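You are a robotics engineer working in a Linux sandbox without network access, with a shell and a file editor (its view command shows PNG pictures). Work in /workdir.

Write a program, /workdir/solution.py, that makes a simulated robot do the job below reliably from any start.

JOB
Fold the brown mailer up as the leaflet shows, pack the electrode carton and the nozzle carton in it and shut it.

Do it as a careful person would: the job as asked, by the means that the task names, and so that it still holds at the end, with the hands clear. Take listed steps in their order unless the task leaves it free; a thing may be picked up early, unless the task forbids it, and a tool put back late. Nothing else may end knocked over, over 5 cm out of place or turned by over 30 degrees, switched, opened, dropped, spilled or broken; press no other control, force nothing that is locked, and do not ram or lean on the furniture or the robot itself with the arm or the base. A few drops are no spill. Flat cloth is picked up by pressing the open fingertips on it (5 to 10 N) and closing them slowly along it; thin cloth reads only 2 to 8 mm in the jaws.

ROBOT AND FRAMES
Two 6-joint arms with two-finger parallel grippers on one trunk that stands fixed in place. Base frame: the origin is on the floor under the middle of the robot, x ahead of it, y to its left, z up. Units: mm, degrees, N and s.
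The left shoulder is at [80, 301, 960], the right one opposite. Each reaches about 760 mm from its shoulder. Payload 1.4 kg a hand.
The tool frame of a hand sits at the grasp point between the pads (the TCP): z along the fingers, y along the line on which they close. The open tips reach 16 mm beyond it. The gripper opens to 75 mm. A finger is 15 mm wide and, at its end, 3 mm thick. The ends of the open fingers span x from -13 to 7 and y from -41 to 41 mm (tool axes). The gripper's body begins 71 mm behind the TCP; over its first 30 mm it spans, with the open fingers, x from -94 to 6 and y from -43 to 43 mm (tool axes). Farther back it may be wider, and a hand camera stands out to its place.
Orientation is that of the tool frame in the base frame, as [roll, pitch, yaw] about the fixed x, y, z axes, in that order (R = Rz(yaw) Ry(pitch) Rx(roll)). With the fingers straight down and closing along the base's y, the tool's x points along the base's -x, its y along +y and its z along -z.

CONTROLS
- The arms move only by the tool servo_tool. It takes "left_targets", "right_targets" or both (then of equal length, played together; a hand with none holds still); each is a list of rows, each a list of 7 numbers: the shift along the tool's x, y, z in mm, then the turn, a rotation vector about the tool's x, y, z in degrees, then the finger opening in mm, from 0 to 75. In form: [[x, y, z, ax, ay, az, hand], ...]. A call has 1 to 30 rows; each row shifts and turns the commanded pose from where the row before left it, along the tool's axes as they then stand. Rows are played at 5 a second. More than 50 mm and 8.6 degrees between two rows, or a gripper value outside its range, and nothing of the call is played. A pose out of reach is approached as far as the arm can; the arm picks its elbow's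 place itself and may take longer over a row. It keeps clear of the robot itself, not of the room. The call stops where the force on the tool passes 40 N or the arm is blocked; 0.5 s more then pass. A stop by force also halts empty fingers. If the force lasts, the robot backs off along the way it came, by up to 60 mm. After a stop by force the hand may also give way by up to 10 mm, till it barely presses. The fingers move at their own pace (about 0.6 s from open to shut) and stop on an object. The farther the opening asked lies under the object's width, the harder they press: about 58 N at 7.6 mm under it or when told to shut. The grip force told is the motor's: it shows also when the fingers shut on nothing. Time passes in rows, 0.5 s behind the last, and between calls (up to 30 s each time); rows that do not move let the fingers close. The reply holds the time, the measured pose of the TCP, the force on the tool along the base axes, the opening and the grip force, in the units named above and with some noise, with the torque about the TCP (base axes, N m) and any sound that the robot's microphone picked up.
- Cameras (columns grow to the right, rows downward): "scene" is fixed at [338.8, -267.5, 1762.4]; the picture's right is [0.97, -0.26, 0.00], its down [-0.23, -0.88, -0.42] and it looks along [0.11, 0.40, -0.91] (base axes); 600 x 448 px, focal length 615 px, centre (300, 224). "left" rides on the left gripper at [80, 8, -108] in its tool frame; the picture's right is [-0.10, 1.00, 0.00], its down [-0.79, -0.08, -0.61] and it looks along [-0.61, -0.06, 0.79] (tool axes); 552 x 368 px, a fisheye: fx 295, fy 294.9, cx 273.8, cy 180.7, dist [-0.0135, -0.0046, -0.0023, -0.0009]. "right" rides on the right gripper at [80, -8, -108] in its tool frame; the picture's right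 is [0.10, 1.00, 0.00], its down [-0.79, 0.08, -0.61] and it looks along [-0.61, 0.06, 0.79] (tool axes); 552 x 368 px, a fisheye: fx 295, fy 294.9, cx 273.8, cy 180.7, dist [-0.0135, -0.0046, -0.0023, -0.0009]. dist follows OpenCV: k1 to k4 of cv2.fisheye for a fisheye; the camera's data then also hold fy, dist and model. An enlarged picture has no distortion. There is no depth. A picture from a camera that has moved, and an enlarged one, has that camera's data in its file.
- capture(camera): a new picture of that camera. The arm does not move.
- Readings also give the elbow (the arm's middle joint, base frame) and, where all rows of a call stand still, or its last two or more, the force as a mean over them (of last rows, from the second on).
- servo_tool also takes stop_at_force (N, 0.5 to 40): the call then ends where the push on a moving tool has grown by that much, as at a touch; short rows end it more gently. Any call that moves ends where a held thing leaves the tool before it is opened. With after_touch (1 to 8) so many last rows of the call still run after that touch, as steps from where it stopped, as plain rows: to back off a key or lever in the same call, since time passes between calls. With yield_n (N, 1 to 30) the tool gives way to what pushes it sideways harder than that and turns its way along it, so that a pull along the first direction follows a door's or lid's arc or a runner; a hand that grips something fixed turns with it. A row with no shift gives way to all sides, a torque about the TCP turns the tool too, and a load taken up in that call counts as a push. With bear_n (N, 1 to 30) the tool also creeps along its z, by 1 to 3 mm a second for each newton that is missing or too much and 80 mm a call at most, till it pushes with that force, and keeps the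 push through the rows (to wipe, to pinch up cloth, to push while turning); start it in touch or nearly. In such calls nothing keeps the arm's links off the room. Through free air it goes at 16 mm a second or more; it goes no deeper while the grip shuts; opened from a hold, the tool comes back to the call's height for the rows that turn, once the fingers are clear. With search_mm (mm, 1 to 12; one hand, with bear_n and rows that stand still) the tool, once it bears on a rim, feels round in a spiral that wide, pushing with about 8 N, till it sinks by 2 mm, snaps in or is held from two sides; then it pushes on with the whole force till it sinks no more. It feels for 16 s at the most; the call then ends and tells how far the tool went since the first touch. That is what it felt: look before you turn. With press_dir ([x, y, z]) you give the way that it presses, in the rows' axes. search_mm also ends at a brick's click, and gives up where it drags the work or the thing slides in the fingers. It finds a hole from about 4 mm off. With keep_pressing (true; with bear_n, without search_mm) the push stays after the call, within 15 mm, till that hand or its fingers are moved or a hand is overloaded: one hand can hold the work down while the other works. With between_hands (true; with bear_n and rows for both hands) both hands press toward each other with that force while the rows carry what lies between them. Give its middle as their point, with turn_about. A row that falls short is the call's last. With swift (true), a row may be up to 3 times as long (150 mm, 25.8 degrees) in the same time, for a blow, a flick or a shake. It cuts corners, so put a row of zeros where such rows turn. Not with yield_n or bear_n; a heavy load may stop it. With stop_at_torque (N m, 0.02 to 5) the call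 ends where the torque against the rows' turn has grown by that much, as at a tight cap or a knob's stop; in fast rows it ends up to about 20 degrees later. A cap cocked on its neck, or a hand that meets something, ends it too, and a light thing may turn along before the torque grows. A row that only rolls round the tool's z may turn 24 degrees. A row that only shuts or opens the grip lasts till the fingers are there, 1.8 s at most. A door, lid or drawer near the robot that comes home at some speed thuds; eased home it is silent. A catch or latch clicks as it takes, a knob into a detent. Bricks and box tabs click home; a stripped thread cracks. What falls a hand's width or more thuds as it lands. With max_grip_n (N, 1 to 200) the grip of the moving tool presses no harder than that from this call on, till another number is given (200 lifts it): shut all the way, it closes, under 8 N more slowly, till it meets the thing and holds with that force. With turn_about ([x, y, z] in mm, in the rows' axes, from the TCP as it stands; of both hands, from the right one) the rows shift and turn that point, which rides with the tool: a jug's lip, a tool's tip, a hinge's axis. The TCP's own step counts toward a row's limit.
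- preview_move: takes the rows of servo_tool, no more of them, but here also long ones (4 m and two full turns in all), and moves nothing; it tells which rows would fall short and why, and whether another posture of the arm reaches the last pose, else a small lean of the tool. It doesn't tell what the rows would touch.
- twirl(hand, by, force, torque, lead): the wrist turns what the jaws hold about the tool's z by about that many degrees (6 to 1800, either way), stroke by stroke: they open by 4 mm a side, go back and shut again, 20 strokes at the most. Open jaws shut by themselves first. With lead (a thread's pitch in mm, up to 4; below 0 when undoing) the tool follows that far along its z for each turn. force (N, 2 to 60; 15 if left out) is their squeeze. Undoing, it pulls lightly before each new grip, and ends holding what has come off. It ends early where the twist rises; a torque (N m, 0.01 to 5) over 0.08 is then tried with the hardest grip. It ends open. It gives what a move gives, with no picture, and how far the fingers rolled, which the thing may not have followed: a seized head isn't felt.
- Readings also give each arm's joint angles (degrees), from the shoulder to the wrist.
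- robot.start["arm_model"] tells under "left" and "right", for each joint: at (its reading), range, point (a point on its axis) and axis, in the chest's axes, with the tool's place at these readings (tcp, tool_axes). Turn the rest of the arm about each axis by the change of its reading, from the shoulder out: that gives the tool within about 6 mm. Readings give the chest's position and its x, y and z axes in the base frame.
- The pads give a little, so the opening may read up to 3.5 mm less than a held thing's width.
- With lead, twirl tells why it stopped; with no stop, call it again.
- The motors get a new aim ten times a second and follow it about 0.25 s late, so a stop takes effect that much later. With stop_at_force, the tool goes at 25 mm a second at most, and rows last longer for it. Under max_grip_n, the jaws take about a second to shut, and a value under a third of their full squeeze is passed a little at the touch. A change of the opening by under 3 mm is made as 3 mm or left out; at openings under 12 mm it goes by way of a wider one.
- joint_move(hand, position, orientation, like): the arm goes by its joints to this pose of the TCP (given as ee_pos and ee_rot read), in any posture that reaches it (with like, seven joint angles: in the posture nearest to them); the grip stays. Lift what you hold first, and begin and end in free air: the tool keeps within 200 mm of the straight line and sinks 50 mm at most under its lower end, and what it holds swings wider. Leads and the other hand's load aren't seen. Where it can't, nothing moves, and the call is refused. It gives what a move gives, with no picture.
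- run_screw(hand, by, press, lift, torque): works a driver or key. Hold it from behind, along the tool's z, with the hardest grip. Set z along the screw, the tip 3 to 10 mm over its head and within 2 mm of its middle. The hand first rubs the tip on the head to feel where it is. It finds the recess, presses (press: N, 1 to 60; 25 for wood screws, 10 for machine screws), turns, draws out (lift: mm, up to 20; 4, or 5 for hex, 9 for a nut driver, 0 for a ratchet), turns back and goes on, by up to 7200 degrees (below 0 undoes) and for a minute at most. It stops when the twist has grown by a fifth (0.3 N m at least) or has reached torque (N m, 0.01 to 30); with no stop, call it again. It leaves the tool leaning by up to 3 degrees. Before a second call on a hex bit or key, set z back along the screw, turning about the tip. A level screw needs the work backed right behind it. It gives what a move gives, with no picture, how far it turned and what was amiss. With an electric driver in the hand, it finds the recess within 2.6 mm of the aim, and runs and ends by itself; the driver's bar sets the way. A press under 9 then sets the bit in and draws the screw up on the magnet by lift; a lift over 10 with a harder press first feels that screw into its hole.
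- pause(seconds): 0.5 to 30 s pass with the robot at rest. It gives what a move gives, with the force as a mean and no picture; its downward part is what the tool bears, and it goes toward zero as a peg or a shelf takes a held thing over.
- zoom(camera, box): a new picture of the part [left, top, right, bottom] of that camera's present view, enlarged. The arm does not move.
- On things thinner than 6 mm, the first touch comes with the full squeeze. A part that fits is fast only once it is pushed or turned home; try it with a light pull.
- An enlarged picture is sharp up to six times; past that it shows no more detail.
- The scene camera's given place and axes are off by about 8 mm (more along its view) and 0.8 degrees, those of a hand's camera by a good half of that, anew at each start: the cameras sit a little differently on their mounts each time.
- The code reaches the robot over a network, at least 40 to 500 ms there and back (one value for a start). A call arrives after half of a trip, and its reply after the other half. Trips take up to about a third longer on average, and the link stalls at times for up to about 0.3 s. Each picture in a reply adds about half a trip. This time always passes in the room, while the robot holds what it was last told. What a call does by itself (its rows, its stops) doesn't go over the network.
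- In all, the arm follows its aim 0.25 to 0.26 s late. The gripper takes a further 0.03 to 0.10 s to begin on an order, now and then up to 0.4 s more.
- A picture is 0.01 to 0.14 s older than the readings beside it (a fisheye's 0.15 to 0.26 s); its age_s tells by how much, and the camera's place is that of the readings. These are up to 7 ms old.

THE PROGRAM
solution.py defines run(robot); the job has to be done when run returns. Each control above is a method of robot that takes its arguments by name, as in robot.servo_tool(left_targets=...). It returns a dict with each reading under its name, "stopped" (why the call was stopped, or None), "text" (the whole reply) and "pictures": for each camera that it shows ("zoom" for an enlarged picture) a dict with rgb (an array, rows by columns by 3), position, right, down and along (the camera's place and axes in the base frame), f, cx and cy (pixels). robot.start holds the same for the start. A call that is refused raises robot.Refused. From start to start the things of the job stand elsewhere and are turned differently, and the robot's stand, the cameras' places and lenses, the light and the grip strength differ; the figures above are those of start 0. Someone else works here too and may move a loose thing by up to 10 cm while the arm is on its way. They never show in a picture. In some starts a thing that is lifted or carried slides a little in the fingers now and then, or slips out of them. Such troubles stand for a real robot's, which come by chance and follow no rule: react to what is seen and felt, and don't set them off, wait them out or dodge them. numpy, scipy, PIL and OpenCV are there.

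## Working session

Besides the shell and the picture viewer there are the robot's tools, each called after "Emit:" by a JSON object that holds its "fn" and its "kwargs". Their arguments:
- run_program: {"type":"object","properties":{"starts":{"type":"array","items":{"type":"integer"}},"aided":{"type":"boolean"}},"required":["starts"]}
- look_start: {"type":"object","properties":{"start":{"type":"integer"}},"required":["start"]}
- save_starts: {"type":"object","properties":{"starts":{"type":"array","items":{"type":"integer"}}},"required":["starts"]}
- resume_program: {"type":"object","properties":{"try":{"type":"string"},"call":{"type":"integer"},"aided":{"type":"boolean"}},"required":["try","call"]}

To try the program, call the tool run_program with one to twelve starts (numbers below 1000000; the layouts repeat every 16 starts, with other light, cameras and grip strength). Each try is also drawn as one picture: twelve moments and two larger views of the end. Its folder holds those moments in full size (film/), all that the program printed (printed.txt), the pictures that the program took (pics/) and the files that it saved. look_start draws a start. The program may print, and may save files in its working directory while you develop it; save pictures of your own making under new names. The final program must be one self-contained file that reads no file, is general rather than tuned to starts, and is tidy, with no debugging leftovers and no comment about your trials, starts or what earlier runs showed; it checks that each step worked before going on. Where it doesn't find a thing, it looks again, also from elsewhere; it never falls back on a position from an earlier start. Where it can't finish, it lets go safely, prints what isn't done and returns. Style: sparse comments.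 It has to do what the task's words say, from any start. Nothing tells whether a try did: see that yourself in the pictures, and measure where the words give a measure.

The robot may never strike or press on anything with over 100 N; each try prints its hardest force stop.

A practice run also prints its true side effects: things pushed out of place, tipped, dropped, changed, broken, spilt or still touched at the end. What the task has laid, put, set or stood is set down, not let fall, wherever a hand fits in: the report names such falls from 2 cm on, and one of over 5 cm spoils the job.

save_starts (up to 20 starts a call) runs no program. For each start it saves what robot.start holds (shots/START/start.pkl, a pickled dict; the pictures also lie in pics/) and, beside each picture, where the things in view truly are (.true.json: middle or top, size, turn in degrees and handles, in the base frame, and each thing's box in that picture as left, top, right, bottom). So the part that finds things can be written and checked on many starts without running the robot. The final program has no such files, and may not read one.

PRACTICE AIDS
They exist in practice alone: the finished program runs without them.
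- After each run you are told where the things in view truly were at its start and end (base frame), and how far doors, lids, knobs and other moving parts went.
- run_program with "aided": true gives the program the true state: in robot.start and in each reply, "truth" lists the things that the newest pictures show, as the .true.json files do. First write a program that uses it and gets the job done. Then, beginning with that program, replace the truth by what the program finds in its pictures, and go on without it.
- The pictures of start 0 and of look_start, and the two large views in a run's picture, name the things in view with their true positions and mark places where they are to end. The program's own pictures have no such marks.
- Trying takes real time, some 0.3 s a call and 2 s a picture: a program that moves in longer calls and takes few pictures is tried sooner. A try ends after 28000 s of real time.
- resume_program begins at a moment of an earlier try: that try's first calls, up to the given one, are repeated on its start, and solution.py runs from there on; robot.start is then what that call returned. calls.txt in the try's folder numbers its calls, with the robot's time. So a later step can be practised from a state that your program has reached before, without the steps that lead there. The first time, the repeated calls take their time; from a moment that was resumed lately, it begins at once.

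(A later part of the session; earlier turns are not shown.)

Emit:
{"fn": "run_program", "kwargs": {"starts": [49,51,52,53,54,55,56,57,58,59,60,63], "aided": true}}

```text
start 49: the program ran to its end; ended at 966 s after 423 calls; force stops 1, the hardest at 40 N; side effects: none; picture: runs/080_start49/film.png
truly, at the start (base frame, mm): brown mailer middle [435.0, -82.0, 741.0], turned -62.0 degrees; electrode carton middle [583.0, 248.0, 748.0], turned 35.0 degrees; brown mailer inside top [439.0, -80.0, 743.0], turned -62.0 degrees; nozzle carton middle [577.0, -315.0, 748.0], turned -31.0 degrees; brown mailer right front ear middle [415.0, -214.0, 741.0], turned to -0.0 degrees (shut 90.0, open 0.0); brown mailer right inner wall middle [520.0, -244.0, 741.0], turned to -0.0 degrees (shut 90.0, open 0.0)
truly, at the end (base frame, mm): brown mailer middle [391.0, -2.0, 741.0], turned -94.0 degrees; electrode carton middle [400.0, 382.0, 748.0], turned -1.0 degrees; brown mailer inside top [395.0, -2.0, 743.0], turned -94.0 degrees; nozzle carton middle [386.0, -389.0, 748.0], turned -2.0 degrees; brown mailer right inner wall middle [379.0, -184.0, 742.0], turned to -0.1 degrees (shut 90.0, open 0.0); brown mailer left inner wall middle [399.0, 133.0, 787.0], turned to 23.6 degrees (shut 90.0, open 0.0); brown mailer left wall top middle [400.0, 144.0, 758.0], turned to 77.3 degrees (shut 90.0, open 0.0)
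truly, parts that move: brown mailer right front ear turns from 90 (shut) to 0 (open) degrees: -0 at the start, -73.9 to 141.9 on the way, 80.5 at the end; brown mailer right inner wall turns from 90 (shut) to 0 (open) degrees: -0 at the start, -0.1 to -0 on the way, -0.1 at the end; brown mailer left wall top turns from 90 (shut) to 0 (open) degrees: -0 at the start, -0.1 to 145.6 on the way, 77.3 at the end; brown mailer left inner wall turns from 90 (shut) to 0 (open) degrees: -0 at the start, -1.6 to 46.6 on the way, 23.6 at the end; brown mailer left outer wall turns from 90 (shut) to 0 (open) degrees: -0 at the start, -0 to 90.4 on the way, 12.5 at the end; brown mailer left back ear turns from 90 (shut) to 0 (open) degrees: 0 at the start, -74.2 to 148 on the way, 84.4 at the end; brown mailer left front ear turns from 90 (shut) to 0 (open) degrees: -0 at the start, -73.9 to 152.3 on the way, 87.2 at the end; brown mailer left lid wing turns from 90 (shut) to 0 (open) degrees: 0 at the start, 0 to 0.2 on the way, 0.1 at the end
rig.Trouble: the card has sprung back 423 966 Looking again: a hand has met something in its way. Looking again: ABORT roll:rolled. Looking again: the card has sprung back. Looking again: the card has sprung back. Looking again: the card has sprung back.

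start 51: the program ran to its end; ended at 984 s after 443 calls; force stops 0; side effects: none; picture: runs/080_start51/film.png
truly, at the start (base frame, mm): brown mailer middle [460.0, 28.0, 741.0], turned -92.0 degrees; electrode carton middle [508.0, 475.0, 748.0], turned 65.0 degrees; brown mailer inside top [464.0, 28.0, 743.0], turned -92.0 degrees; nozzle carton middle [414.0, -238.0, 748.0], turned 34.0 degrees; brown mailer right front ear middle [377.0, -77.0, 741.0], turned to -0.0 degrees (shut 90.0, open 0.0); brown mailer front wall middle [379.0, 30.0, 741.0], turned to 0.0 degrees (shut 90.0, open 0.0); brown mailer right outer wall middle [456.0, -90.0, 741.0], turned to -0.0 degrees (shut 90.0, open 0.0); brown mailer right wall top middle [455.0, -123.0, 741.0], turned to -0.0 degrees (shut 90.0, open 0.0); brown mailer right inner wall middle [454.0, -155.0, 741.0], turned to -0.0 degrees (shut 90.0, open 0.0); brown mailer left front ear middle [384.0, 138.0, 741.0], turned to -0.0 degrees (shut 90.0, open 0.0); brown mailer right back ear middle [536.0, -82.0, 741.0], turned to 0.0 degrees (shut 90.0, open 0.0); brown mailer left outer wall middle [463.0, 146.0, 741.0], turned to -0.0 degrees (shut 90.0, open 0.0); brown mailer back wall middle [541.0, 25.0, 741.0], turned to -0.0 degrees (shut 90.0, open 0.0); brown mailer left wall top middle [465.0, 179.0, 741.0], turned to -0.0 degrees (shut 90.0, open 0.0); brown mailer left inner wall middle [466.0, 211.0, 741.0], turned to -0.0 degrees (shut 90.0, open 0.0); brown mailer left back ear middle [543.0, 133.0, 741.0], turned to 0.0 degrees (shut 90.0, open 0.0)
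truly, at the end (base frame, mm): brown mailer middle [406.0, 3.0, 741.0], turned -91.0 degrees; electrode carton middle [385.0, -4.0, 751.0], turned -88.0 degrees; brown mailer inside top [410.0, 3.0, 743.0], turned -91.0 degrees
truly, parts that move: brown mailer right front ear turns from 90 (shut) to 0 (open) degrees: -0 at the start, -71.4 to 148.5 on the way, 89.4 at the end; brown mailer front wall turns from 90 (shut) to 0 (open) degrees: 0 at the start, 0 to 158.9 on the way, 89.2 at the end; brown mailer right outer wall turns from 90 (shut) to 0 (open) degrees: -0 at the start, -0 to 90.4 on the way, 89.5 at the end; brown mailer right wall top turns from 90 (shut) to 0 (open) degrees: -0 at the start, -0 to 99.1 on the way, 91.7 at the end; brown mailer right inner wall turns from 90 (shut) to 0 (open) degrees: -0 at the start, -1.6 to 111 on the way, 87.6 at the end; brown mailer left front ear turns from 90 (shut) to 0 (open) degrees: -0 at the start, -71.4 to 152.3 on the way, 89.4 at the end; brown mailer right back ear turns from 90 (shut) to 0 (open) degrees: 0 at the start, -73.9 to 146.2 on the way, 89.5 at the end; brown mailer left outer wall turns from 90 (shut) to 0 (open) degrees: -0 at the start, -0.4 to 90.4 on the way, 89.6 at the end
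done 443 984 Looking again: ABORT back_wall:half.

start 52: the program ran to its end; ended at 1103 s after 454 calls; force stops 1, the hardest at 41 N; side effects: none; picture: runs/080_start52/film.png
truly, at the start (base frame, mm): brown mailer middle [472.0, 30.0, 741.0], turned -98.0 degrees; electrode carton middle [575.0, 295.0, 748.0], turned -168.0 degrees; brown mailer inside top [476.0, 29.0, 743.0], turned -98.0 degrees; nozzle carton middle [528.0, -245.0, 748.0], turned -153.0 degrees; brown mailer right front ear middle [378.0, -65.0, 741.0], turned to -0.0 degrees (shut 90.0, open 0.0); brown mailer front wall middle [392.0, 42.0, 741.0], turned to 0.0 degrees (shut 90.0, open 0.0); brown mailer right wall top middle [450.0, -119.0, 741.0], turned to -0.0 degrees (shut 90.0, open 0.0); brown mailer right outer wall middle [455.0, -87.0, 741.0], turned to -0.0 degrees (shut 90.0, open 0.0); brown mailer right inner wall middle [446.0, -151.0, 741.0], turned to -0.0 degrees (shut 90.0, open 0.0); brown mailer right back ear middle [535.0, -88.0, 741.0], turned to 0.0 degrees (shut 90.0, open 0.0); brown mailer left front ear middle [409.0, 148.0, 741.0], turned to -0.0 degrees (shut 90.0, open 0.0); brown mailer back wall middle [553.0, 18.0, 741.0], turned to -0.0 degrees (shut 90.0, open 0.0); brown mailer left outer wall middle [489.0, 147.0, 741.0], turned to -0.0 degrees (shut 90.0, open 0.0); brown mailer left inner wall middle [499.0, 211.0, 741.0], turned to -0.0 degrees (shut 90.0, open 0.0); brown mailer left wall top middle [494.0, 179.0, 741.0], turned to -0.0 degrees (shut 90.0, open 0.0); brown mailer right lid wing middle [617.0, -91.0, 741.0], turned to 0.0 degrees (shut 90.0, open 0.0)
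truly, at the end (base frame, mm): brown mailer middle [410.0, 6.0, 741.0], turned -88.0 degrees; electrode carton middle [390.0, 5.0, 751.0], turned 91.0 degrees; brown mailer inside top [414.0, 6.0, 743.0], turned -88.0 degrees; nozzle carton middle [435.0, 7.0, 751.0], turned -88.0 degrees
truly, parts that move: brown mailer right front ear turns from 90 (shut) to 0 (open) degrees: -0 at the start, -72 to 150.7 on the way, 89.4 at the end; brown mailer front wall turns from 90 (shut) to 0 (open) degrees: 0 at the start, 0 to 159.1 on the way, 89.2 at the end; brown mailer right wall top turns from 90 (shut) to 0 (open) degrees: -0 at the start, -0 to 99.4 on the way, 79.8 at the end; brown mailer right outer wall turns from 90 (shut) to 0 (open) degrees: -0 at the start, -0 to 90.4 on the way, 89.6 at the end; brown mailer right inner wall turns from 90 (shut) to 0 (open) degrees: -0 at the start, -1.6 to 111.7 on the way, 99.4 at the end; brown mailer right back ear turns from 90 (shut) to 0 (open) degrees: 0 at the start, -76.4 to 148.4 on the way, 89.5 at the end; brown mailer left front ear turns from 90 (shut) to 0 (open) degrees: -0 at the start, -72 to 149 on the way, 89.5 at the end; brown mailer back wall turns from 90 (shut) to 0 (open) degrees: -0 at the start, -0.1 to 160.5 on the way, 91.2 at the end
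done 454 1102 Looking again: ABORT push_wall:top. Looking again: a hand has met something in its way. Looking again: ABORT close:half.

start 53: the program ran to its end; ended at 228 s after 104 calls; force stops 0; side effects: none; picture: runs/080_start53/film.png
truly, at the start (base frame, mm): brown mailer middle [306.0, 29.0, 741.0], turned -108.0 degrees; electrode carton middle [262.0, 405.0, 748.0], turned -146.0 degrees; brown mailer inside top [309.0, 28.0, 743.0], turned -108.0 degrees; nozzle carton middle [319.0, -223.0, 748.0], turned -38.0 degrees; brown mailer left inner wall middle [361.0, 203.0, 741.0], turned to -0.0 degrees (shut 90.0, open 0.0); brown mailer left wall top middle [351.0, 173.0, 741.0], turned to -0.0 degrees (shut 90.0, open 0.0); brown mailer right outer wall middle [270.0, -84.0, 741.0], turned to -0.0 degrees (shut 90.0, open 0.0); brown mailer left outer wall middle [341.0, 141.0, 741.0], turned to -0.0 degrees (shut 90.0, open 0.0); brown mailer right front ear middle [197.0, -50.0, 741.0], turned to -0.0 degrees (shut 90.0, open 0.0); brown mailer right wall top middle [260.0, -115.0, 741.0], turned to -0.0 degrees (shut 90.0, open 0.0); brown mailer right back ear middle [349.0, -97.0, 741.0], turned to 0.0 degrees (shut 90.0, open 0.0); brown mailer left front ear middle [262.0, 155.0, 741.0], turned to -0.0 degrees (shut 90.0, open 0.0); brown mailer front wall middle [229.0, 53.0, 741.0], turned to 0.0 degrees (shut 90.0, open 0.0); brown mailer right inner wall middle [251.0, -145.0, 741.0], turned to -0.0 degrees (shut 90.0, open 0.0); brown mailer left back ear middle [414.0, 107.0, 741.0], turned to 0.0 degrees (shut 90.0, open 0.0); brown mailer back wall middle [383.0, 4.0, 741.0], turned to -0.0 degrees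 (shut 90.0, open 0.0)
truly, at the end (base frame, mm): brown mailer middle [306.0, 29.0, 741.0], turned -108.0 degrees; electrode carton middle [262.0, 405.0, 748.0], turned -146.0 degrees; brown mailer inside top [309.0, 28.0, 743.0], turned -108.0 degrees; nozzle carton middle [319.0, -223.0, 748.0], turned -38.0 degrees; brown mailer left inner wall middle [361.0, 203.0, 741.0], turned to -0.0 degrees (shut 90.0, open 0.0); brown mailer left front ear middle [262.0, 155.0, 741.0], turned to -0.0 degrees (shut 90.0, open 0.0); brown mailer left wall top middle [351.0, 173.0, 741.0], turned to -0.0 degrees (shut 90.0, open 0.0); brown mailer right inner wall middle [251.0, -145.0, 741.0], turned to -0.0 degrees (shut 90.0, open 0.0); brown mailer left outer wall middle [341.0, 141.0, 741.0], turned to -0.0 degrees (shut 90.0, open 0.0)
truly, parts that move: brown mailer left inner wall turns from 90 (shut) to 0 (open) degrees: -0 at the start, -0 to -0 on the way, -0 at the end; brown mailer left wall top turns from 90 (shut) to 0 (open) degrees: -0 at the start, -0 to -0 on the way, -0 at the end; brown mailer right outer wall turns from 90 (shut) to 0 (open) degrees: -0 at the start, -0 to -0 on the way, -0 at the end; brown mailer left outer wall turns from 90 (shut) to 0 (open) degrees: -0 at the start, -0 to -0 on the way, -0 at the end; brown mailer right front ear turns from 90 (shut) to 0 (open) degrees: -0 at the start, -0 to -0 on the way, -0 at the end; brown mailer right wall top turns from 90 (shut) to 0 (open) degrees: -0 at the start, -0 to -0 on the way, -0 at the end; brown mailer right back ear turns from 90 (shut) to 0 (open) degrees: 0 at the start, 0 to 0 on the way, 0 at the end; brown mailer left front ear turns from 90 (shut) to 0 (open) degrees: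 -0 at the start, -0 to -0 on the way, -0 at the end
rig.Trouble: the electrode carton is not to be seen 104 228 Looking again: the electrode carton is not to be seen. Looking again: the electrode carton is not to be seen. Looking again: the electrode carton is not to be seen. Looking again: the electrode carton is not to be seen.

start 54: the program ran to its end; ended at 1398 s after 560 calls; force stops 2, the hardest at 42 N; side effects: none; picture: runs/080_start54/film.png
truly, at the start (base frame, mm): brown mailer middle [417.0, -25.0, 741.0], turned -127.0 degrees; electrode carton middle [296.0, 194.0, 748.0], turned -157.0 degrees; brown mailer inside top [420.0, -27.0, 743.0], turned -127.0 degrees; nozzle carton middle [405.0, -233.0, 748.0], turned 96.0 degrees; brown mailer right inner wall middle [307.0, -171.0, 741.0], turned to -0.0 degrees (shut 90.0, open 0.0); brown mailer right wall top middle [326.0, -146.0, 741.0], turned to -0.0 degrees (shut 90.0, open 0.0); brown mailer right outer wall middle [346.0, -119.0, 741.0], turned to -0.0 degrees (shut 90.0, open 0.0); brown mailer right back ear middle [416.0, -159.0, 741.0], turned to 0.0 degrees (shut 90.0, open 0.0); brown mailer right front ear middle [289.0, -63.0, 741.0], turned to -0.0 degrees (shut 90.0, open 0.0); brown mailer right lid wing middle [486.0, -200.0, 741.0], turned to 0.0 degrees (shut 90.0, open 0.0); brown mailer front wall middle [352.0, 23.0, 741.0], turned to 0.0 degrees (shut 90.0, open 0.0); brown mailer left front ear middle [417.0, 109.0, 741.0], turned to -0.0 degrees (shut 90.0, open 0.0); brown mailer back wall middle [482.0, -74.0, 741.0], turned to -0.0 degrees (shut 90.0, open 0.0); brown mailer lid middle [545.0, -121.0, 741.0], turned to -0.0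 degrees (shut 90.0, open 0.0); brown mailer left outer wall middle [487.0, 69.0, 741.0], turned to -0.0 degrees (shut 90.0, open 0.0); brown mailer left wall top middle [507.0, 96.0, 741.0], turned to -0.0 degrees (shut 90.0, open 0.0)
truly, at the end (base frame, mm): brown mailer middle [411.0, -2.0, 741.0], turned -90.0 degrees; electrode carton middle [391.0, 2.0, 751.0], turned 90.0 degrees; brown mailer inside top [415.0, -2.0, 743.0], turned -90.0 degrees; nozzle carton middle [436.0, -2.0, 751.0], turned 89.0 degrees
truly, parts that move: brown mailer right inner wall turns from 90 (shut) to 0 (open) degrees: -0 at the start, -0 to 111.2 on the way, 98.8 at the end; brown mailer right wall top turns from 90 (shut) to 0 (open) degrees: -0 at the start, -0.2 to 99.2 on the way, 80.4 at the end; brown mailer right outer wall turns from 90 (shut) to 0 (open) degrees: -0 at the start, -0 to 90.4 on the way, 89.6 at the end; brown mailer right back ear turns from 90 (shut) to 0 (open) degrees: 0 at the start, -72.4 to 157.5 on the way, 89.5 at the end; brown mailer right front ear turns from 90 (shut) to 0 (open) degrees: -0 at the start, -75.2 to 139.6 on the way, 89.4 at the end; brown mailer right lid wing turns from 90 (shut) to 0 (open) degrees: 0 at the start, -0.5 to 150.9 on the way, 89 at the end; brown mailer front wall turns from 90 (shut) to 0 (open) degrees: 0 at the start, 0 to 160.1 on the way, 89.2 at the end; brown mailer left front ear turns from 90 (shut) to 0 (open) degrees: -0 at the start, -75.2 to 148.8 on the way, 89.5 at the end
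done 559 1397 Looking again: ABORT front_wall:in. Looking again: a hand has met something in its way. Looking again: a move was refused (row 1 steps farther than a row can; nothing moved). Looking again: the card has sprung back. Looking again: a hand has met something in its way. Looking again: ABORT bend_tuck:bend.

start 55: the program ran to its end; ended at 884 s after 406 calls; force stops 0; side effects: none; picture: runs/080_start55/film.png
truly, at the start (base frame, mm): brown mailer middle [483.0, 33.0, 741.0], turned -94.0 degrees; electrode carton middle [454.0, 395.0, 748.0], turned -39.0 degrees; brown mailer inside top [487.0, 33.0, 743.0], turned -94.0 degrees; nozzle carton middle [406.0, -315.0, 748.0], turned -103.0 degrees; brown mailer left front ear middle [411.0, 146.0, 741.0], turned to -0.0 degrees (shut 90.0, open 0.0); brown mailer front wall middle [403.0, 39.0, 741.0], turned to 0.0 degrees (shut 90.0, open 0.0); brown mailer right front ear middle [396.0, -68.0, 741.0], turned to -0.0 degrees (shut 90.0, open 0.0); brown mailer left outer wall middle [492.0, 151.0, 741.0], turned to -0.0 degrees (shut 90.0, open 0.0); brown mailer left wall top middle [494.0, 184.0, 741.0], turned to -0.0 degrees (shut 90.0, open 0.0); brown mailer left inner wall middle [496.0, 216.0, 741.0], turned to -0.0 degrees (shut 90.0, open 0.0); brown mailer right outer wall middle [475.0, -84.0, 741.0], turned to -0.0 degrees (shut 90.0, open 0.0); brown mailer right wall top middle [473.0, -117.0, 741.0], turned to -0.0 degrees (shut 90.0, open 0.0); brown mailer right inner wall middle [470.0, -149.0, 741.0], turned to -0.0 degrees (shut 90.0, open 0.0); brown mailer left back ear middle [570.0, 135.0, 741.0], turned to 0.0 degrees (shut 90.0, open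 0.0); brown mailer back wall middle [564.0, 28.0, 741.0], turned to -0.0 degrees (shut 90.0, open 0.0); brown mailer right back ear middle [555.0, -79.0, 741.0], turned to 0.0 degrees (shut 90.0, open 0.0)
truly, at the end (base frame, mm): brown mailer middle [407.0, 16.0, 741.0], turned -93.0 degrees; electrode carton middle [398.0, 391.0, 748.0], turned 1.0 degrees; brown mailer inside top [411.0, 15.0, 743.0], turned -93.0 degrees; nozzle carton middle [407.0, -380.0, 748.0], turned -179.0 degrees; brown mailer right inner wall middle [397.0, -167.0, 742.0], turned to -0.0 degrees (shut 90.0, open 0.0); brown mailer left inner wall middle [414.0, 149.0, 785.0], turned to 58.0 degrees (shut 90.0, open 0.0); brown mailer left wall top middle [415.0, 163.0, 758.0], turned to 50.6 degrees (shut 90.0, open 0.0)
truly, parts that move: brown mailer left front ear turns from 90 (shut) to 0 (open) degrees: -0 at the start, -73.3 to 150.4 on the way, 85.2 at the end; brown mailer front wall turns from 90 (shut) to 0 (open) degrees: 0 at the start, 0 to 159.5 on the way, 89.6 at the end; brown mailer right front ear turns from 90 (shut) to 0 (open) degrees: -0 at the start, -73.3 to 150.7 on the way, 85.3 at the end; brown mailer left outer wall turns from 90 (shut) to 0 (open) degrees: -0 at the start, -0.4 to 90.4 on the way, 12.9 at the end; brown mailer left wall top turns from 90 (shut) to 0 (open) degrees: -0 at the start, -0 to 91.3 on the way, 50.6 at the end; brown mailer left inner wall turns from 90 (shut) to 0 (open) degrees: -0 at the start, -0 to 111.4 on the way, 58 at the end; brown mailer right outer wall turns from 90 (shut) to 0 (open) degrees: -0 at the start, -0 to 0.3 on the way, 0.2 at the end; brown mailer right wall top turns from 90 (shut) to 0 (open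) degrees: -0 at the start, -0.1 to -0 on the way, -0.1 at the end
rig.Trouble: the card has sprung back 406 884 Looking again: ABORT lock:pinch. Looking again: the card has sprung back. Looking again: the card has sprung back. Looking again: the card has sprung back.

start 56: the program ran to its end; ended at 1009 s after 456 calls; force stops 1, the hardest at 43 N; side effects: none; picture: runs/080_start56/film.png
truly, at the start (base frame, mm): brown mailer middle [318.0, 148.0, 741.0], turned 63.0 degrees; electrode carton middle [507.0, 399.0, 748.0], turned 170.0 degrees; brown mailer inside top [315.0, 150.0, 743.0], turned 63.0 degrees; nozzle carton middle [441.0, -290.0, 748.0], turned 6.0 degrees; brown mailer right lid wing middle [219.0, 308.0, 741.0], turned to 0.0 degrees (shut 90.0, open 0.0); brown mailer right back ear middle [296.0, 279.0, 741.0], turned to 0.0 degrees (shut 90.0, open 0.0); brown mailer right inner wall middle [401.0, 311.0, 741.0], turned to -0.0 degrees (shut 90.0, open 0.0); brown mailer right wall top middle [386.0, 282.0, 741.0], turned to -0.0 degrees (shut 90.0, open 0.0); brown mailer lid middle [175.0, 220.0, 741.0], turned to -0.0 degrees (shut 90.0, open 0.0); brown mailer right outer wall middle [372.0, 253.0, 741.0], turned to -0.0 degrees (shut 90.0, open 0.0); brown mailer back wall middle [246.0, 184.0, 741.0], turned to -0.0 degrees (shut 90.0, open 0.0); brown mailer left inner wall middle [236.0, -16.0, 741.0], turned to -0.0 degrees (shut 90.0, open 0.0)
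truly, at the end (base frame, mm): brown mailer middle [405.0, 7.0, 741.0], turned -88.0 degrees; nozzle carton middle [431.0, 7.0, 751.0], turned 93.0 degrees
truly, parts that move: brown mailer right lid wing turns from 90 (shut) to 0 (open) degrees: 0 at the start, 0 to 161.3 on the way, 95.5 at the end; brown mailer right back ear turns from 90 (shut) to 0 (open) degrees: 0 at the start, -77.1 to 152.5 on the way, 89.5 at the end; brown mailer right inner wall turns from 90 (shut) to 0 (open) degrees: -0 at the start, -0.1 to 110.8 on the way, 96.4 at the end; brown mailer right wall top turns from 90 (shut) to 0 (open) degrees: -0 at the start, -0 to 99.4 on the way, 82.8 at the end; brown mailer lid turns from 90 (shut) to 0 (open) degrees: -0 at the start, -28.8 to 91.5 on the way, 91.5 at the end; brown mailer right outer wall turns from 90 (shut) to 0 (open) degrees: -0 at the start, -0 to 90.4 on the way, 89.6 at the end; brown mailer back wall turns from 90 (shut) to 0 (open) degrees: -0 at the start, -0.1 to 160.7 on the way, 91.2 at the end; brown mailer left inner wall turns from 90 (shut) to 0 (open) degrees: -0 at the start, -0 to 110.9 on the way, 99.5 at the end
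done 456 1009 Looking again: ABORT ear:top. Looking again: a hand has met something in its way. Looking again: ABORT close:free.

start 57: the program ran to its end; ended at 1187 s after 511 calls; force stops 1, the hardest at 40 N; side effects: none; picture: runs/080_start57/film.png
truly, at the start (base frame, mm): brown mailer middle [399.0, -125.0, 741.0], turned -9.0 degrees; electrode carton middle [424.0, 269.0, 748.0], turned 83.0 degrees; brown mailer inside top [400.0, -121.0, 743.0], turned -9.0 degrees; nozzle carton middle [288.0, -336.0, 748.0], turned -141.0 degrees; brown mailer left lid wing middle [327.0, 49.0, 741.0], turned to 0.0 degrees (shut 90.0, open 0.0); brown mailer front wall middle [386.0, -204.0, 741.0], turned to 0.0 degrees (shut 90.0, open 0.0); brown mailer tuck flap middle [436.0, 109.0, 741.0], turned to -0.0 degrees (shut 90.0, open 0.0); brown mailer lid middle [424.0, 34.0, 741.0], turned to -0.0 degrees (shut 90.0, open 0.0); brown mailer left back ear middle [305.0, -29.0, 741.0], turned to 0.0 degrees (shut 90.0, open 0.0); brown mailer right front ear middle [493.0, -220.0, 741.0], turned to -0.0 degrees (shut 90.0, open 0.0); brown mailer left front ear middle [281.0, -187.0, 741.0], turned to -0.0 degrees (shut 90.0, open 0.0); brown mailer back wall middle [412.0, -45.0, 741.0], turned to -0.0 degrees (shut 90.0, open 0.0); brown mailer left outer wall middle [282.0, -106.0, 741.0], turned to -0.0 degrees (shut 90.0, open 0.0); brown mailer left wall top middle [250.0, -101.0, 741.0], turned to -0.0 degrees (shut 90.0, open 0.0); brown mailer right lid wing middle [521.0, 19.0, 741.0], turned to 0.0 degrees (shut 90.0, open 0.0); brown mailer right outer wall middle [516.0, -143.0, 741.0], turned to -0.0 degrees (shut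 90.0, open 0.0)
truly, at the end (base frame, mm): brown mailer middle [481.0, 17.0, 741.0], turned -91.0 degrees; nozzle carton middle [505.0, 17.0, 751.0], turned -90.0 degrees
truly, parts that move: brown mailer left lid wing turns from 90 (shut) to 0 (open) degrees: 0 at the start, 0 to 152 on the way, 89.5 at the end; brown mailer front wall turns from 90 (shut) to 0 (open) degrees: 0 at the start, 0 to 159.5 on the way, 90.8 at the end; brown mailer tuck flap turns from 90 (shut) to 0 (open) degrees: -0 at the start, -3.4 to 101.2 on the way, 31.2 at the end; brown mailer lid turns from 90 (shut) to 0 (open) degrees: -0 at the start, -27.4 to 89.4 on the way, 54.2 at the end; brown mailer left back ear turns from 90 (shut) to 0 (open) degrees: 0 at the start, -75.4 to 152.6 on the way, 89.5 at the end; brown mailer right front ear turns from 90 (shut) to 0 (open) degrees: -0 at the start, -73.3 to 140.2 on the way, 89.5 at the end; brown mailer left front ear turns from 90 (shut) to 0 (open) degrees: -0 at the start, -73.3 to 148.2 on the way, 89.5 at the end; brown mailer back wall turns from 90 (shut) to 0 (open) degrees: -0 at the start, -0.1 to 160.2 on the way, 90.9 at the end
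rig.Trouble: the mailer does not look as it should 511 1187 Looking again: a hand has met something in its way. Looking again: the card has sprung back. Looking again: the mailer does not look as it should. Looking again: the mailer does not look as it should. Looking again: the mailer does not look as it should.

start 58: the program ran to its end; ended at 974 s after 426 calls; force stops 0; side effects: none; picture: runs/080_start58/film.png
truly, at the start (base frame, mm): brown mailer middle [491.0, 46.0, 741.0], turned -165.0 degrees; electrode carton middle [453.0, 341.0, 748.0], turned -15.0 degrees; brown mailer inside top [492.0, 43.0, 743.0], turned -165.0 degrees; nozzle carton middle [451.0, -252.0, 748.0], turned 61.0 degrees; brown mailer right front ear middle [367.0, 96.0, 741.0], turned to -0.0 degrees (shut 90.0, open 0.0); brown mailer right inner wall middle [314.0, 0.0, 741.0], turned to -0.0 degrees (shut 90.0, open 0.0); brown mailer right wall top middle [345.0, 8.0, 741.0], turned to -0.0 degrees (shut 90.0, open 0.0); brown mailer right outer wall middle [377.0, 16.0, 741.0], turned to -0.0 degrees (shut 90.0, open 0.0); brown mailer front wall middle [470.0, 124.0, 741.0], turned to 0.0 degrees (shut 90.0, open 0.0); brown mailer right back ear middle [407.0, -58.0, 741.0], turned to 0.0 degrees (shut 90.0, open 0.0); brown mailer right lid wing middle [437.0, -134.0, 741.0], turned to 0.0 degrees (shut 90.0, open 0.0); brown mailer back wall middle [512.0, -32.0, 741.0], turned to -0.0 degrees (shut 90.0, open 0.0); brown mailer left front ear middle [574.0, 151.0, 741.0], turned to -0.0 degrees (shut 90.0, open 0.0); brown mailer lid middle [532.0, -109.0, 741.0], turned to -0.0 degrees (shut 90.0, open 0.0); brown mailer left outer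 wall middle [605.0, 77.0, 741.0], turned to -0.0 degrees (shut 90.0, open 0.0); brown mailer tuck flap middle [551.0, -182.0, 741.0], turned to -0.0 degrees (shut 90.0, open 0.0)
truly, at the end (base frame, mm): brown mailer middle [402.0, -10.0, 741.0], turned -90.0 degrees; electrode carton middle [382.0, -11.0, 751.0], turned -90.0 degrees; brown mailer inside top [406.0, -10.0, 743.0], turned -90.0 degrees
truly, parts that move: brown mailer right front ear turns from 90 (shut) to 0 (open) degrees: -0 at the start, -71 to 147.9 on the way, 89.4 at the end; brown mailer right inner wall turns from 90 (shut) to 0 (open) degrees: -0 at the start, -0 to 110.2 on the way, 96.7 at the end; brown mailer right wall top turns from 90 (shut) to 0 (open) degrees: -0 at the start, -0 to 99.5 on the way, 82.5 at the end; brown mailer right outer wall turns from 90 (shut) to 0 (open) degrees: -0 at the start, -0.1 to 90.4 on the way, 89.6 at the end; brown mailer front wall turns from 90 (shut) to 0 (open) degrees: 0 at the start, 0 to 158.8 on the way, 89.3 at the end; brown mailer right back ear turns from 90 (shut) to 0 (open) degrees: 0 at the start, -73.2 to 145.1 on the way, 89.5 at the end; brown mailer right lid wing turns from 90 (shut) to 0 (open) degrees: 0 at the start, 0 to 159.3 on the way, 94.3 at the end; brown mailer back wall turns from 90 (shut) to 0 (open) degrees: -0 at the start, -0.1 to 159.5 on the way, 91.2 at the end
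done 426 974

start 59: the program ran to its end; ended at 1009 s after 405 calls; force stops 0; side effects: none; picture: runs/080_start59/film.png
truly, at the start (base frame, mm): brown mailer middle [367.0, -92.0, 741.0], turned -83.0 degrees; electrode carton middle [573.0, 164.0, 748.0], turned -171.0 degrees; brown mailer inside top [371.0, -92.0, 743.0], turned -83.0 degrees; nozzle carton middle [507.0, -287.0, 748.0], turned -75.0 degrees; brown mailer right inner wall middle [390.0, -274.0, 741.0], turned to -0.0 degrees (shut 90.0, open 0.0); brown mailer right wall top middle [386.0, -242.0, 741.0], turned to -0.0 degrees (shut 90.0, open 0.0); brown mailer left inner wall middle [345.0, 89.0, 741.0], turned to -0.0 degrees (shut 90.0, open 0.0); brown mailer right front ear middle [302.0, -209.0, 741.0], turned to -0.0 degrees (shut 90.0, open 0.0); brown mailer right outer wall middle [382.0, -209.0, 741.0], turned to -0.0 degrees (shut 90.0, open 0.0); brown mailer left wall top middle [349.0, 57.0, 741.0], turned to -0.0 degrees (shut 90.0, open 0.0)
truly, at the end (base frame, mm): brown mailer middle [410.0, 3.0, 741.0], turned -91.0 degrees; electrode carton middle [389.0, 9.0, 751.0], turned 91.0 degrees; brown mailer inside top [414.0, 3.0, 743.0], turned -91.0 degrees
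truly, parts that move: brown mailer right inner wall turns from 90 (shut) to 0 (open) degrees: -0 at the start, -1.6 to 111.3 on the way, 93.1 at the end; brown mailer right wall top turns from 90 (shut) to 0 (open) degrees: -0 at the start, -0 to 99.4 on the way, 86.2 at the end; brown mailer left inner wall turns from 90 (shut) to 0 (open) degrees: -0 at the start, -1.6 to 112 on the way, 99.9 at the end; brown mailer right front ear turns from 90 (shut) to 0 (open) degrees: -0 at the start, -72.7 to 151 on the way, 89.4 at the end; brown mailer right outer wall turns from 90 (shut) to 0 (open) degrees: -0 at the start, -0 to 90.4 on the way, 89.5 at the end; brown mailer left wall top turns from 90 (shut) to 0 (open) degrees: -0 at the start, -0 to 92.2 on the way, 79.3 at the end; brown mailer left outer wall turns from 90 (shut) to 0 (open) degrees: -0 at the start, -0 to 90.4 on the way, 89.6 at the end; brown mailer left front ear turns from 90 (shut) to 0 (open) degrees: -0 at the start, -72.7 to 147 on the way, 89.5 at the end
done 405 1009

start 60: the program ran to its end; ended at 1156 s after 487 calls; force stops 1, the hardest at 40 N; side effects: none; picture: runs/080_start60/film.png
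truly, at the start (base frame, mm): brown mailer middle [420.0, 16.0, 741.0], turned -111.0 degrees; electrode carton middle [537.0, 250.0, 748.0], turned -20.0 degrees; brown mailer inside top [424.0, 15.0, 743.0], turned -111.0 degrees; nozzle carton middle [530.0, -272.0, 748.0], turned 27.0 degrees; brown mailer right inner wall middle [355.0, -155.0, 741.0], turned to -0.0 degrees (shut 90.0, open 0.0); brown mailer left front ear middle [384.0, 145.0, 741.0], turned to -0.0 degrees (shut 90.0, open 0.0); brown mailer left inner wall middle [485.0, 187.0, 741.0], turned to -0.0 degrees (shut 90.0, open 0.0); brown mailer right wall top middle [366.0, -125.0, 741.0], turned to -0.0 degrees (shut 90.0, open 0.0)
truly, at the end (base frame, mm): brown mailer middle [416.0, -6.0, 741.0], turned -93.0 degrees; electrode carton middle [400.0, 3.0, 751.0], turned -96.0 degrees; nozzle carton middle [445.0, -7.0, 751.0], turned 87.0 degrees
truly, parts that move: brown mailer right inner wall turns from 90 (shut) to 0 (open) degrees: -0 at the start, -1.6 to 111.3 on the way, 97.3 at the end; brown mailer left front ear turns from 90 (shut) to 0 (open) degrees: -0 at the start, -71.4 to 152.2 on the way, 89.4 at the end; brown mailer left inner wall turns from 90 (shut) to 0 (open) degrees: -0 at the start, -0 to 111.1 on the way, 99.3 at the end; brown mailer right wall top turns from 90 (shut) to 0 (open) degrees: -0 at the start, -0 to 99.1 on the way, 81.9 at the end; brown mailer front wall turns from 90 (shut) to 0 (open) degrees: 0 at the start, 0 to 158.9 on the way, 89.3 at the end; brown mailer left outer wall turns from 90 (shut) to 0 (open) degrees: -0 at the start, -0.3 to 90.5 on the way, 89.6 at the end; brown mailer left wall top turns from 90 (shut) to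 0 (open) degrees: -0 at the start, -0 to 85.3 on the way, 79.9 at the end; brown mailer back wall turns from 90 (shut) to 0 (open) degrees: -0 at the start, -0.1 to 158.6 on the way, 91.2 at the end
done 487 1156 Looking again: the mailer does not look as it should. Looking again: a hand has met something in its way.

start 63: the program ran to its end; ended at 940 s after 407 calls; force stops 2, the hardest at 43 N; side effects: none; picture: runs/080_start63/film.png
truly, at the start (base frame, mm): brown mailer middle [372.0, -27.0, 741.0], turned -117.0 degrees; electrode carton middle [434.0, 260.0, 748.0], turned 56.0 degrees; brown mailer inside top [375.0, -29.0, 743.0], turned -117.0 degrees; nozzle carton middle [359.0, -342.0, 748.0], turned -171.0 degrees; brown mailer left front ear middle [350.0, 104.0, 741.0], turned to -0.0 degrees (shut 90.0, open 0.0); brown mailer front wall middle [300.0, 9.0, 741.0], turned to 0.0 degrees (shut 90.0, open 0.0); brown mailer left outer wall middle [425.0, 78.0, 741.0], turned to -0.0 degrees (shut 90.0, open 0.0); brown mailer left wall top middle [440.0, 107.0, 741.0], turned to -0.0 degrees (shut 90.0, open 0.0); brown mailer left inner wall middle [455.0, 136.0, 741.0], turned to -0.0 degrees (shut 90.0, open 0.0); brown mailer right wall top middle [303.0, -162.0, 741.0], turned to -0.0 degrees (shut 90.0, open 0.0); brown mailer right outer wall middle [318.0, -133.0, 741.0], turned to -0.0 degrees (shut 90.0, open 0.0); brown mailer right inner wall middle [289.0, -190.0, 741.0], turned to -0.0 degrees (shut 90.0, open 0.0); brown mailer right front ear middle [252.0, -87.0, 741.0], turned to -0.0 degrees (shut 90.0, open 0.0); brown mailer left back ear middle [491.0, 32.0, 741.0], turned to 0.0 degrees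 (shut 90.0, open 0.0); brown mailer right back ear middle [394.0, -159.0, 741.0], turned to 0.0 degrees (shut 90.0, open 0.0); brown mailer back wall middle [444.0, -64.0, 741.0], turned to -0.0 degrees (shut 90.0, open 0.0)
truly, at the end (base frame, mm): brown mailer middle [416.0, 14.0, 741.0], turned -93.0 degrees; electrode carton middle [414.0, 383.0, 748.0], turned 0.0 degrees; brown mailer inside top [420.0, 14.0, 743.0], turned -93.0 degrees; nozzle carton middle [410.0, -389.0, 748.0], turned 180.0 degrees; brown mailer left inner wall middle [422.0, 158.0, 789.0], turned to 40.7 degrees (shut 90.0, open 0.0); brown mailer right inner wall middle [407.0, -169.0, 743.0], turned to -0.1 degrees (shut 90.0, open 0.0); brown mailer left wall top middle [423.0, 161.0, 758.0], turned to 46.3 degrees (shut 90.0, open 0.0)
truly, parts that move: brown mailer left front ear turns from 90 (shut) to 0 (open) degrees: -0 at the start, -70.9 to 148.2 on the way, 83.8 at the end; brown mailer front wall turns from 90 (shut) to 0 (open) degrees: 0 at the start, 0 to 158.8 on the way, 85.4 at the end; brown mailer left outer wall turns from 90 (shut) to 0 (open) degrees: -0 at the start, -0.1 to 90.4 on the way, 12.9 at the end; brown mailer left wall top turns from 90 (shut) to 0 (open) degrees: -0 at the start, -0 to 99 on the way, 46.3 at the end; brown mailer left inner wall turns from 90 (shut) to 0 (open) degrees: -0 at the start, -0 to 119.3 on the way, 40.7 at the end; brown mailer right wall top turns from 90 (shut) to 0 (open) degrees: -0 at the start, -0 to 0.5 on the way, 0.1 at the end; brown mailer right outer wall turns from 90 (shut) to 0 (open) degrees: -0 at the start, -0 to 0.8 on the way, 0.7 at the end; brown mailer right inner wall turns from 90 (shut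) to 0 (open) degrees: -0 at the start, -0.1 to -0 on the way, -0.1 at the end
rig.Trouble: the card has sprung back 407 940 Looking again: a hand has met something in its way. Looking again: the card has sprung back. Looking again: a hand has met something in its way. Looking again: the card has sprung back.
```

```bash
cd /workdir; for s in 49 52 54 56 57 60 63; do echo "## $s"; grep -v "^edge" runs/080_start$s/log.txt | uniq | awk '/^==/{step=$0} /INTERRUPTED stopped|not look as/{if(n++<3){print step; print p2; print p1; print substr($0,1,75)}} {p2=p1; p1=substr($0,1,130)}'; done
```

```text
## 49
== 6 the front wall 149
152 hold l [15 16  1] [-3  5 23] g0.0/26 1,0/0/0 back=84.6
154 in r [ 18 -97   2] [ 1 -3 -1] g0.0/40  front=16.9
INTERRUPTED stopped in row 21 (left hand): the force on the tool passed its
== 12 the left side wall 238
391 press l [-92 -29   6] [1 0 4] g5.8/1  front=85.1
392 press l [-91 -29   4] [ 0  0 11] g6.2/3  Louter=4.1
INTERRUPTED stopped in row 4 (left hand): the held thing left the tool; the
## 52
== 13 the right side wall 278
302 press r [91 -9 25] [ 1 -2 30] g8.8/38  
303 press r [91 -9 24] [ 2 -6 36] g8.8/38  Rtop=79.6 Rinner=100.7
INTERRUPTED stopped in row 2 (right hand): the force on the tool passed its
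## 54
== 6 the front wall 161
186 hold l [14 18  2] [-1  3 21] g0.0/39  back=82.8
188 in r [ 16 -97   3] [ 2 -3 -1] g0.0/39  
INTERRUPTED stopped in row 21 (left hand): the force on the tool passed its
== 12 the left side wall 310
329 press l [-90  -9  27] [ 1 -2 28] g8.8/32  
330 press l [-90  -9  25] [-2 -5 34] g8.8/32  Ltop=75.1 Linner=105.1
INTERRUPTED stopped in row 3 (left hand): the force on the tool passed its 
## 56
== 13 the right side wall 267
291 press r [ 90 -11  26] [ 1 -5 28] g8.8/39 0,2/0/0 
292 press r [ 89 -11  25] [ 3 -7 34] g8.8/39  Rtop=77.7 Rinner=102.6
INTERRUPTED stopped in row 3 (right hand): the force on the tool passed its
## 57
== 6 the front wall 125
128 hold l [13 18  2] [-2  4 24] g0.0/40 0,0/0/0 back=83.7
130 in r [ 17 -98   3] [ 3 -2 -1] g0.0/39  
INTERRUPTED stopped in row 20 (left hand): the force on the tool passed its
== 18 shutting the lid 372
415 set l [-68 -51  44] [0 1 1] g30.0/0 57,36/22/0 
420 LOOK recentre 2 sup 0.21/140 err -14.6,-16.0/-15.6 tuck=51(+38) lid=52(-6) t 982
Looking again: the mailer does not look as it should.
== 18 shutting the lid 372
474 set l [-28 -57  35] [3 2 0] g30.0/0 -6,62/7/0 tuck=45.6 lid=79.1
479 LOOK recentre 2 sup 0.24/222 err 0.9,-23.3/-0.7 tuck=31(+60) t 1112
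Looking again: the mailer does not look as it should.
## 60
== 4 lifting the front flap 135
144 off r [  27 -119   23] [-1  0  0] g69.8/0 0,-1/0/0 front=14.6
146 LOOK raise_edge 2 sup 0.56/118 err -0.2,0.7/0.2 front=15 t 272
Looking again: the mailer does not look as it should.
== 12 the left side wall 255
273 press l [-89 -11  25] [ 1 -4 27] g8.6/38  
274 press l [-89 -12  23] [-2 -5 31] g8.6/38  
INTERRUPTED stopped in row 3 (left hand): the force on the tool passed its 
## 63
== 12 the left side wall 228
246 press l [-89 -10  27] [-1 -3 27] g8.4/35 -1,1/0/0 
247 press l [-90 -11  24] [-3 -6 33] g8.4/35  
INTERRUPTED stopped in row 3 (left hand): the force on the tool passed its 
== 12 the left side wall 228
343 press l [-93 -28  11] [1 1 2] g6.3/1  
344 press l [-92 -28   9] [0 1 6] g6.3/0  
INTERRUPTED stopped in row 3 (right hand): the force on the tool passed its
```

```bash
cd /workdir; ls; wc -l src/*.py dev/lab.py; cat solution.py
```

```text
dev
geo.py
mont.py
old
pics
rect.py
runs
shots
solution.py
src
src_0150
src_076
start0
v
   410 src/bench.py
    49 src/cam.py
   116 src/eyes.py
   507 src/fold.py
   135 src/kin.py
   240 src/rig.py
   330 src/see.py
   152 src/shapes.py
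   127 dev/lab.py
  2066 total
import sys; sys.path.insert(0,'/workdir/dev')
from lab import *
AB={1:['roll:rolled','far'],3:['back_wall:half','x'],4:['push_wall:top','close:half'],5:['carry:carried','wing:60'],6:['front_wall:in','bend_tuck:bend'],7:['lock:pinch','drop:over'],8:['ear:top','nonudge','close:free']}
def run(robot): attempt(robot,abort=AB)
```

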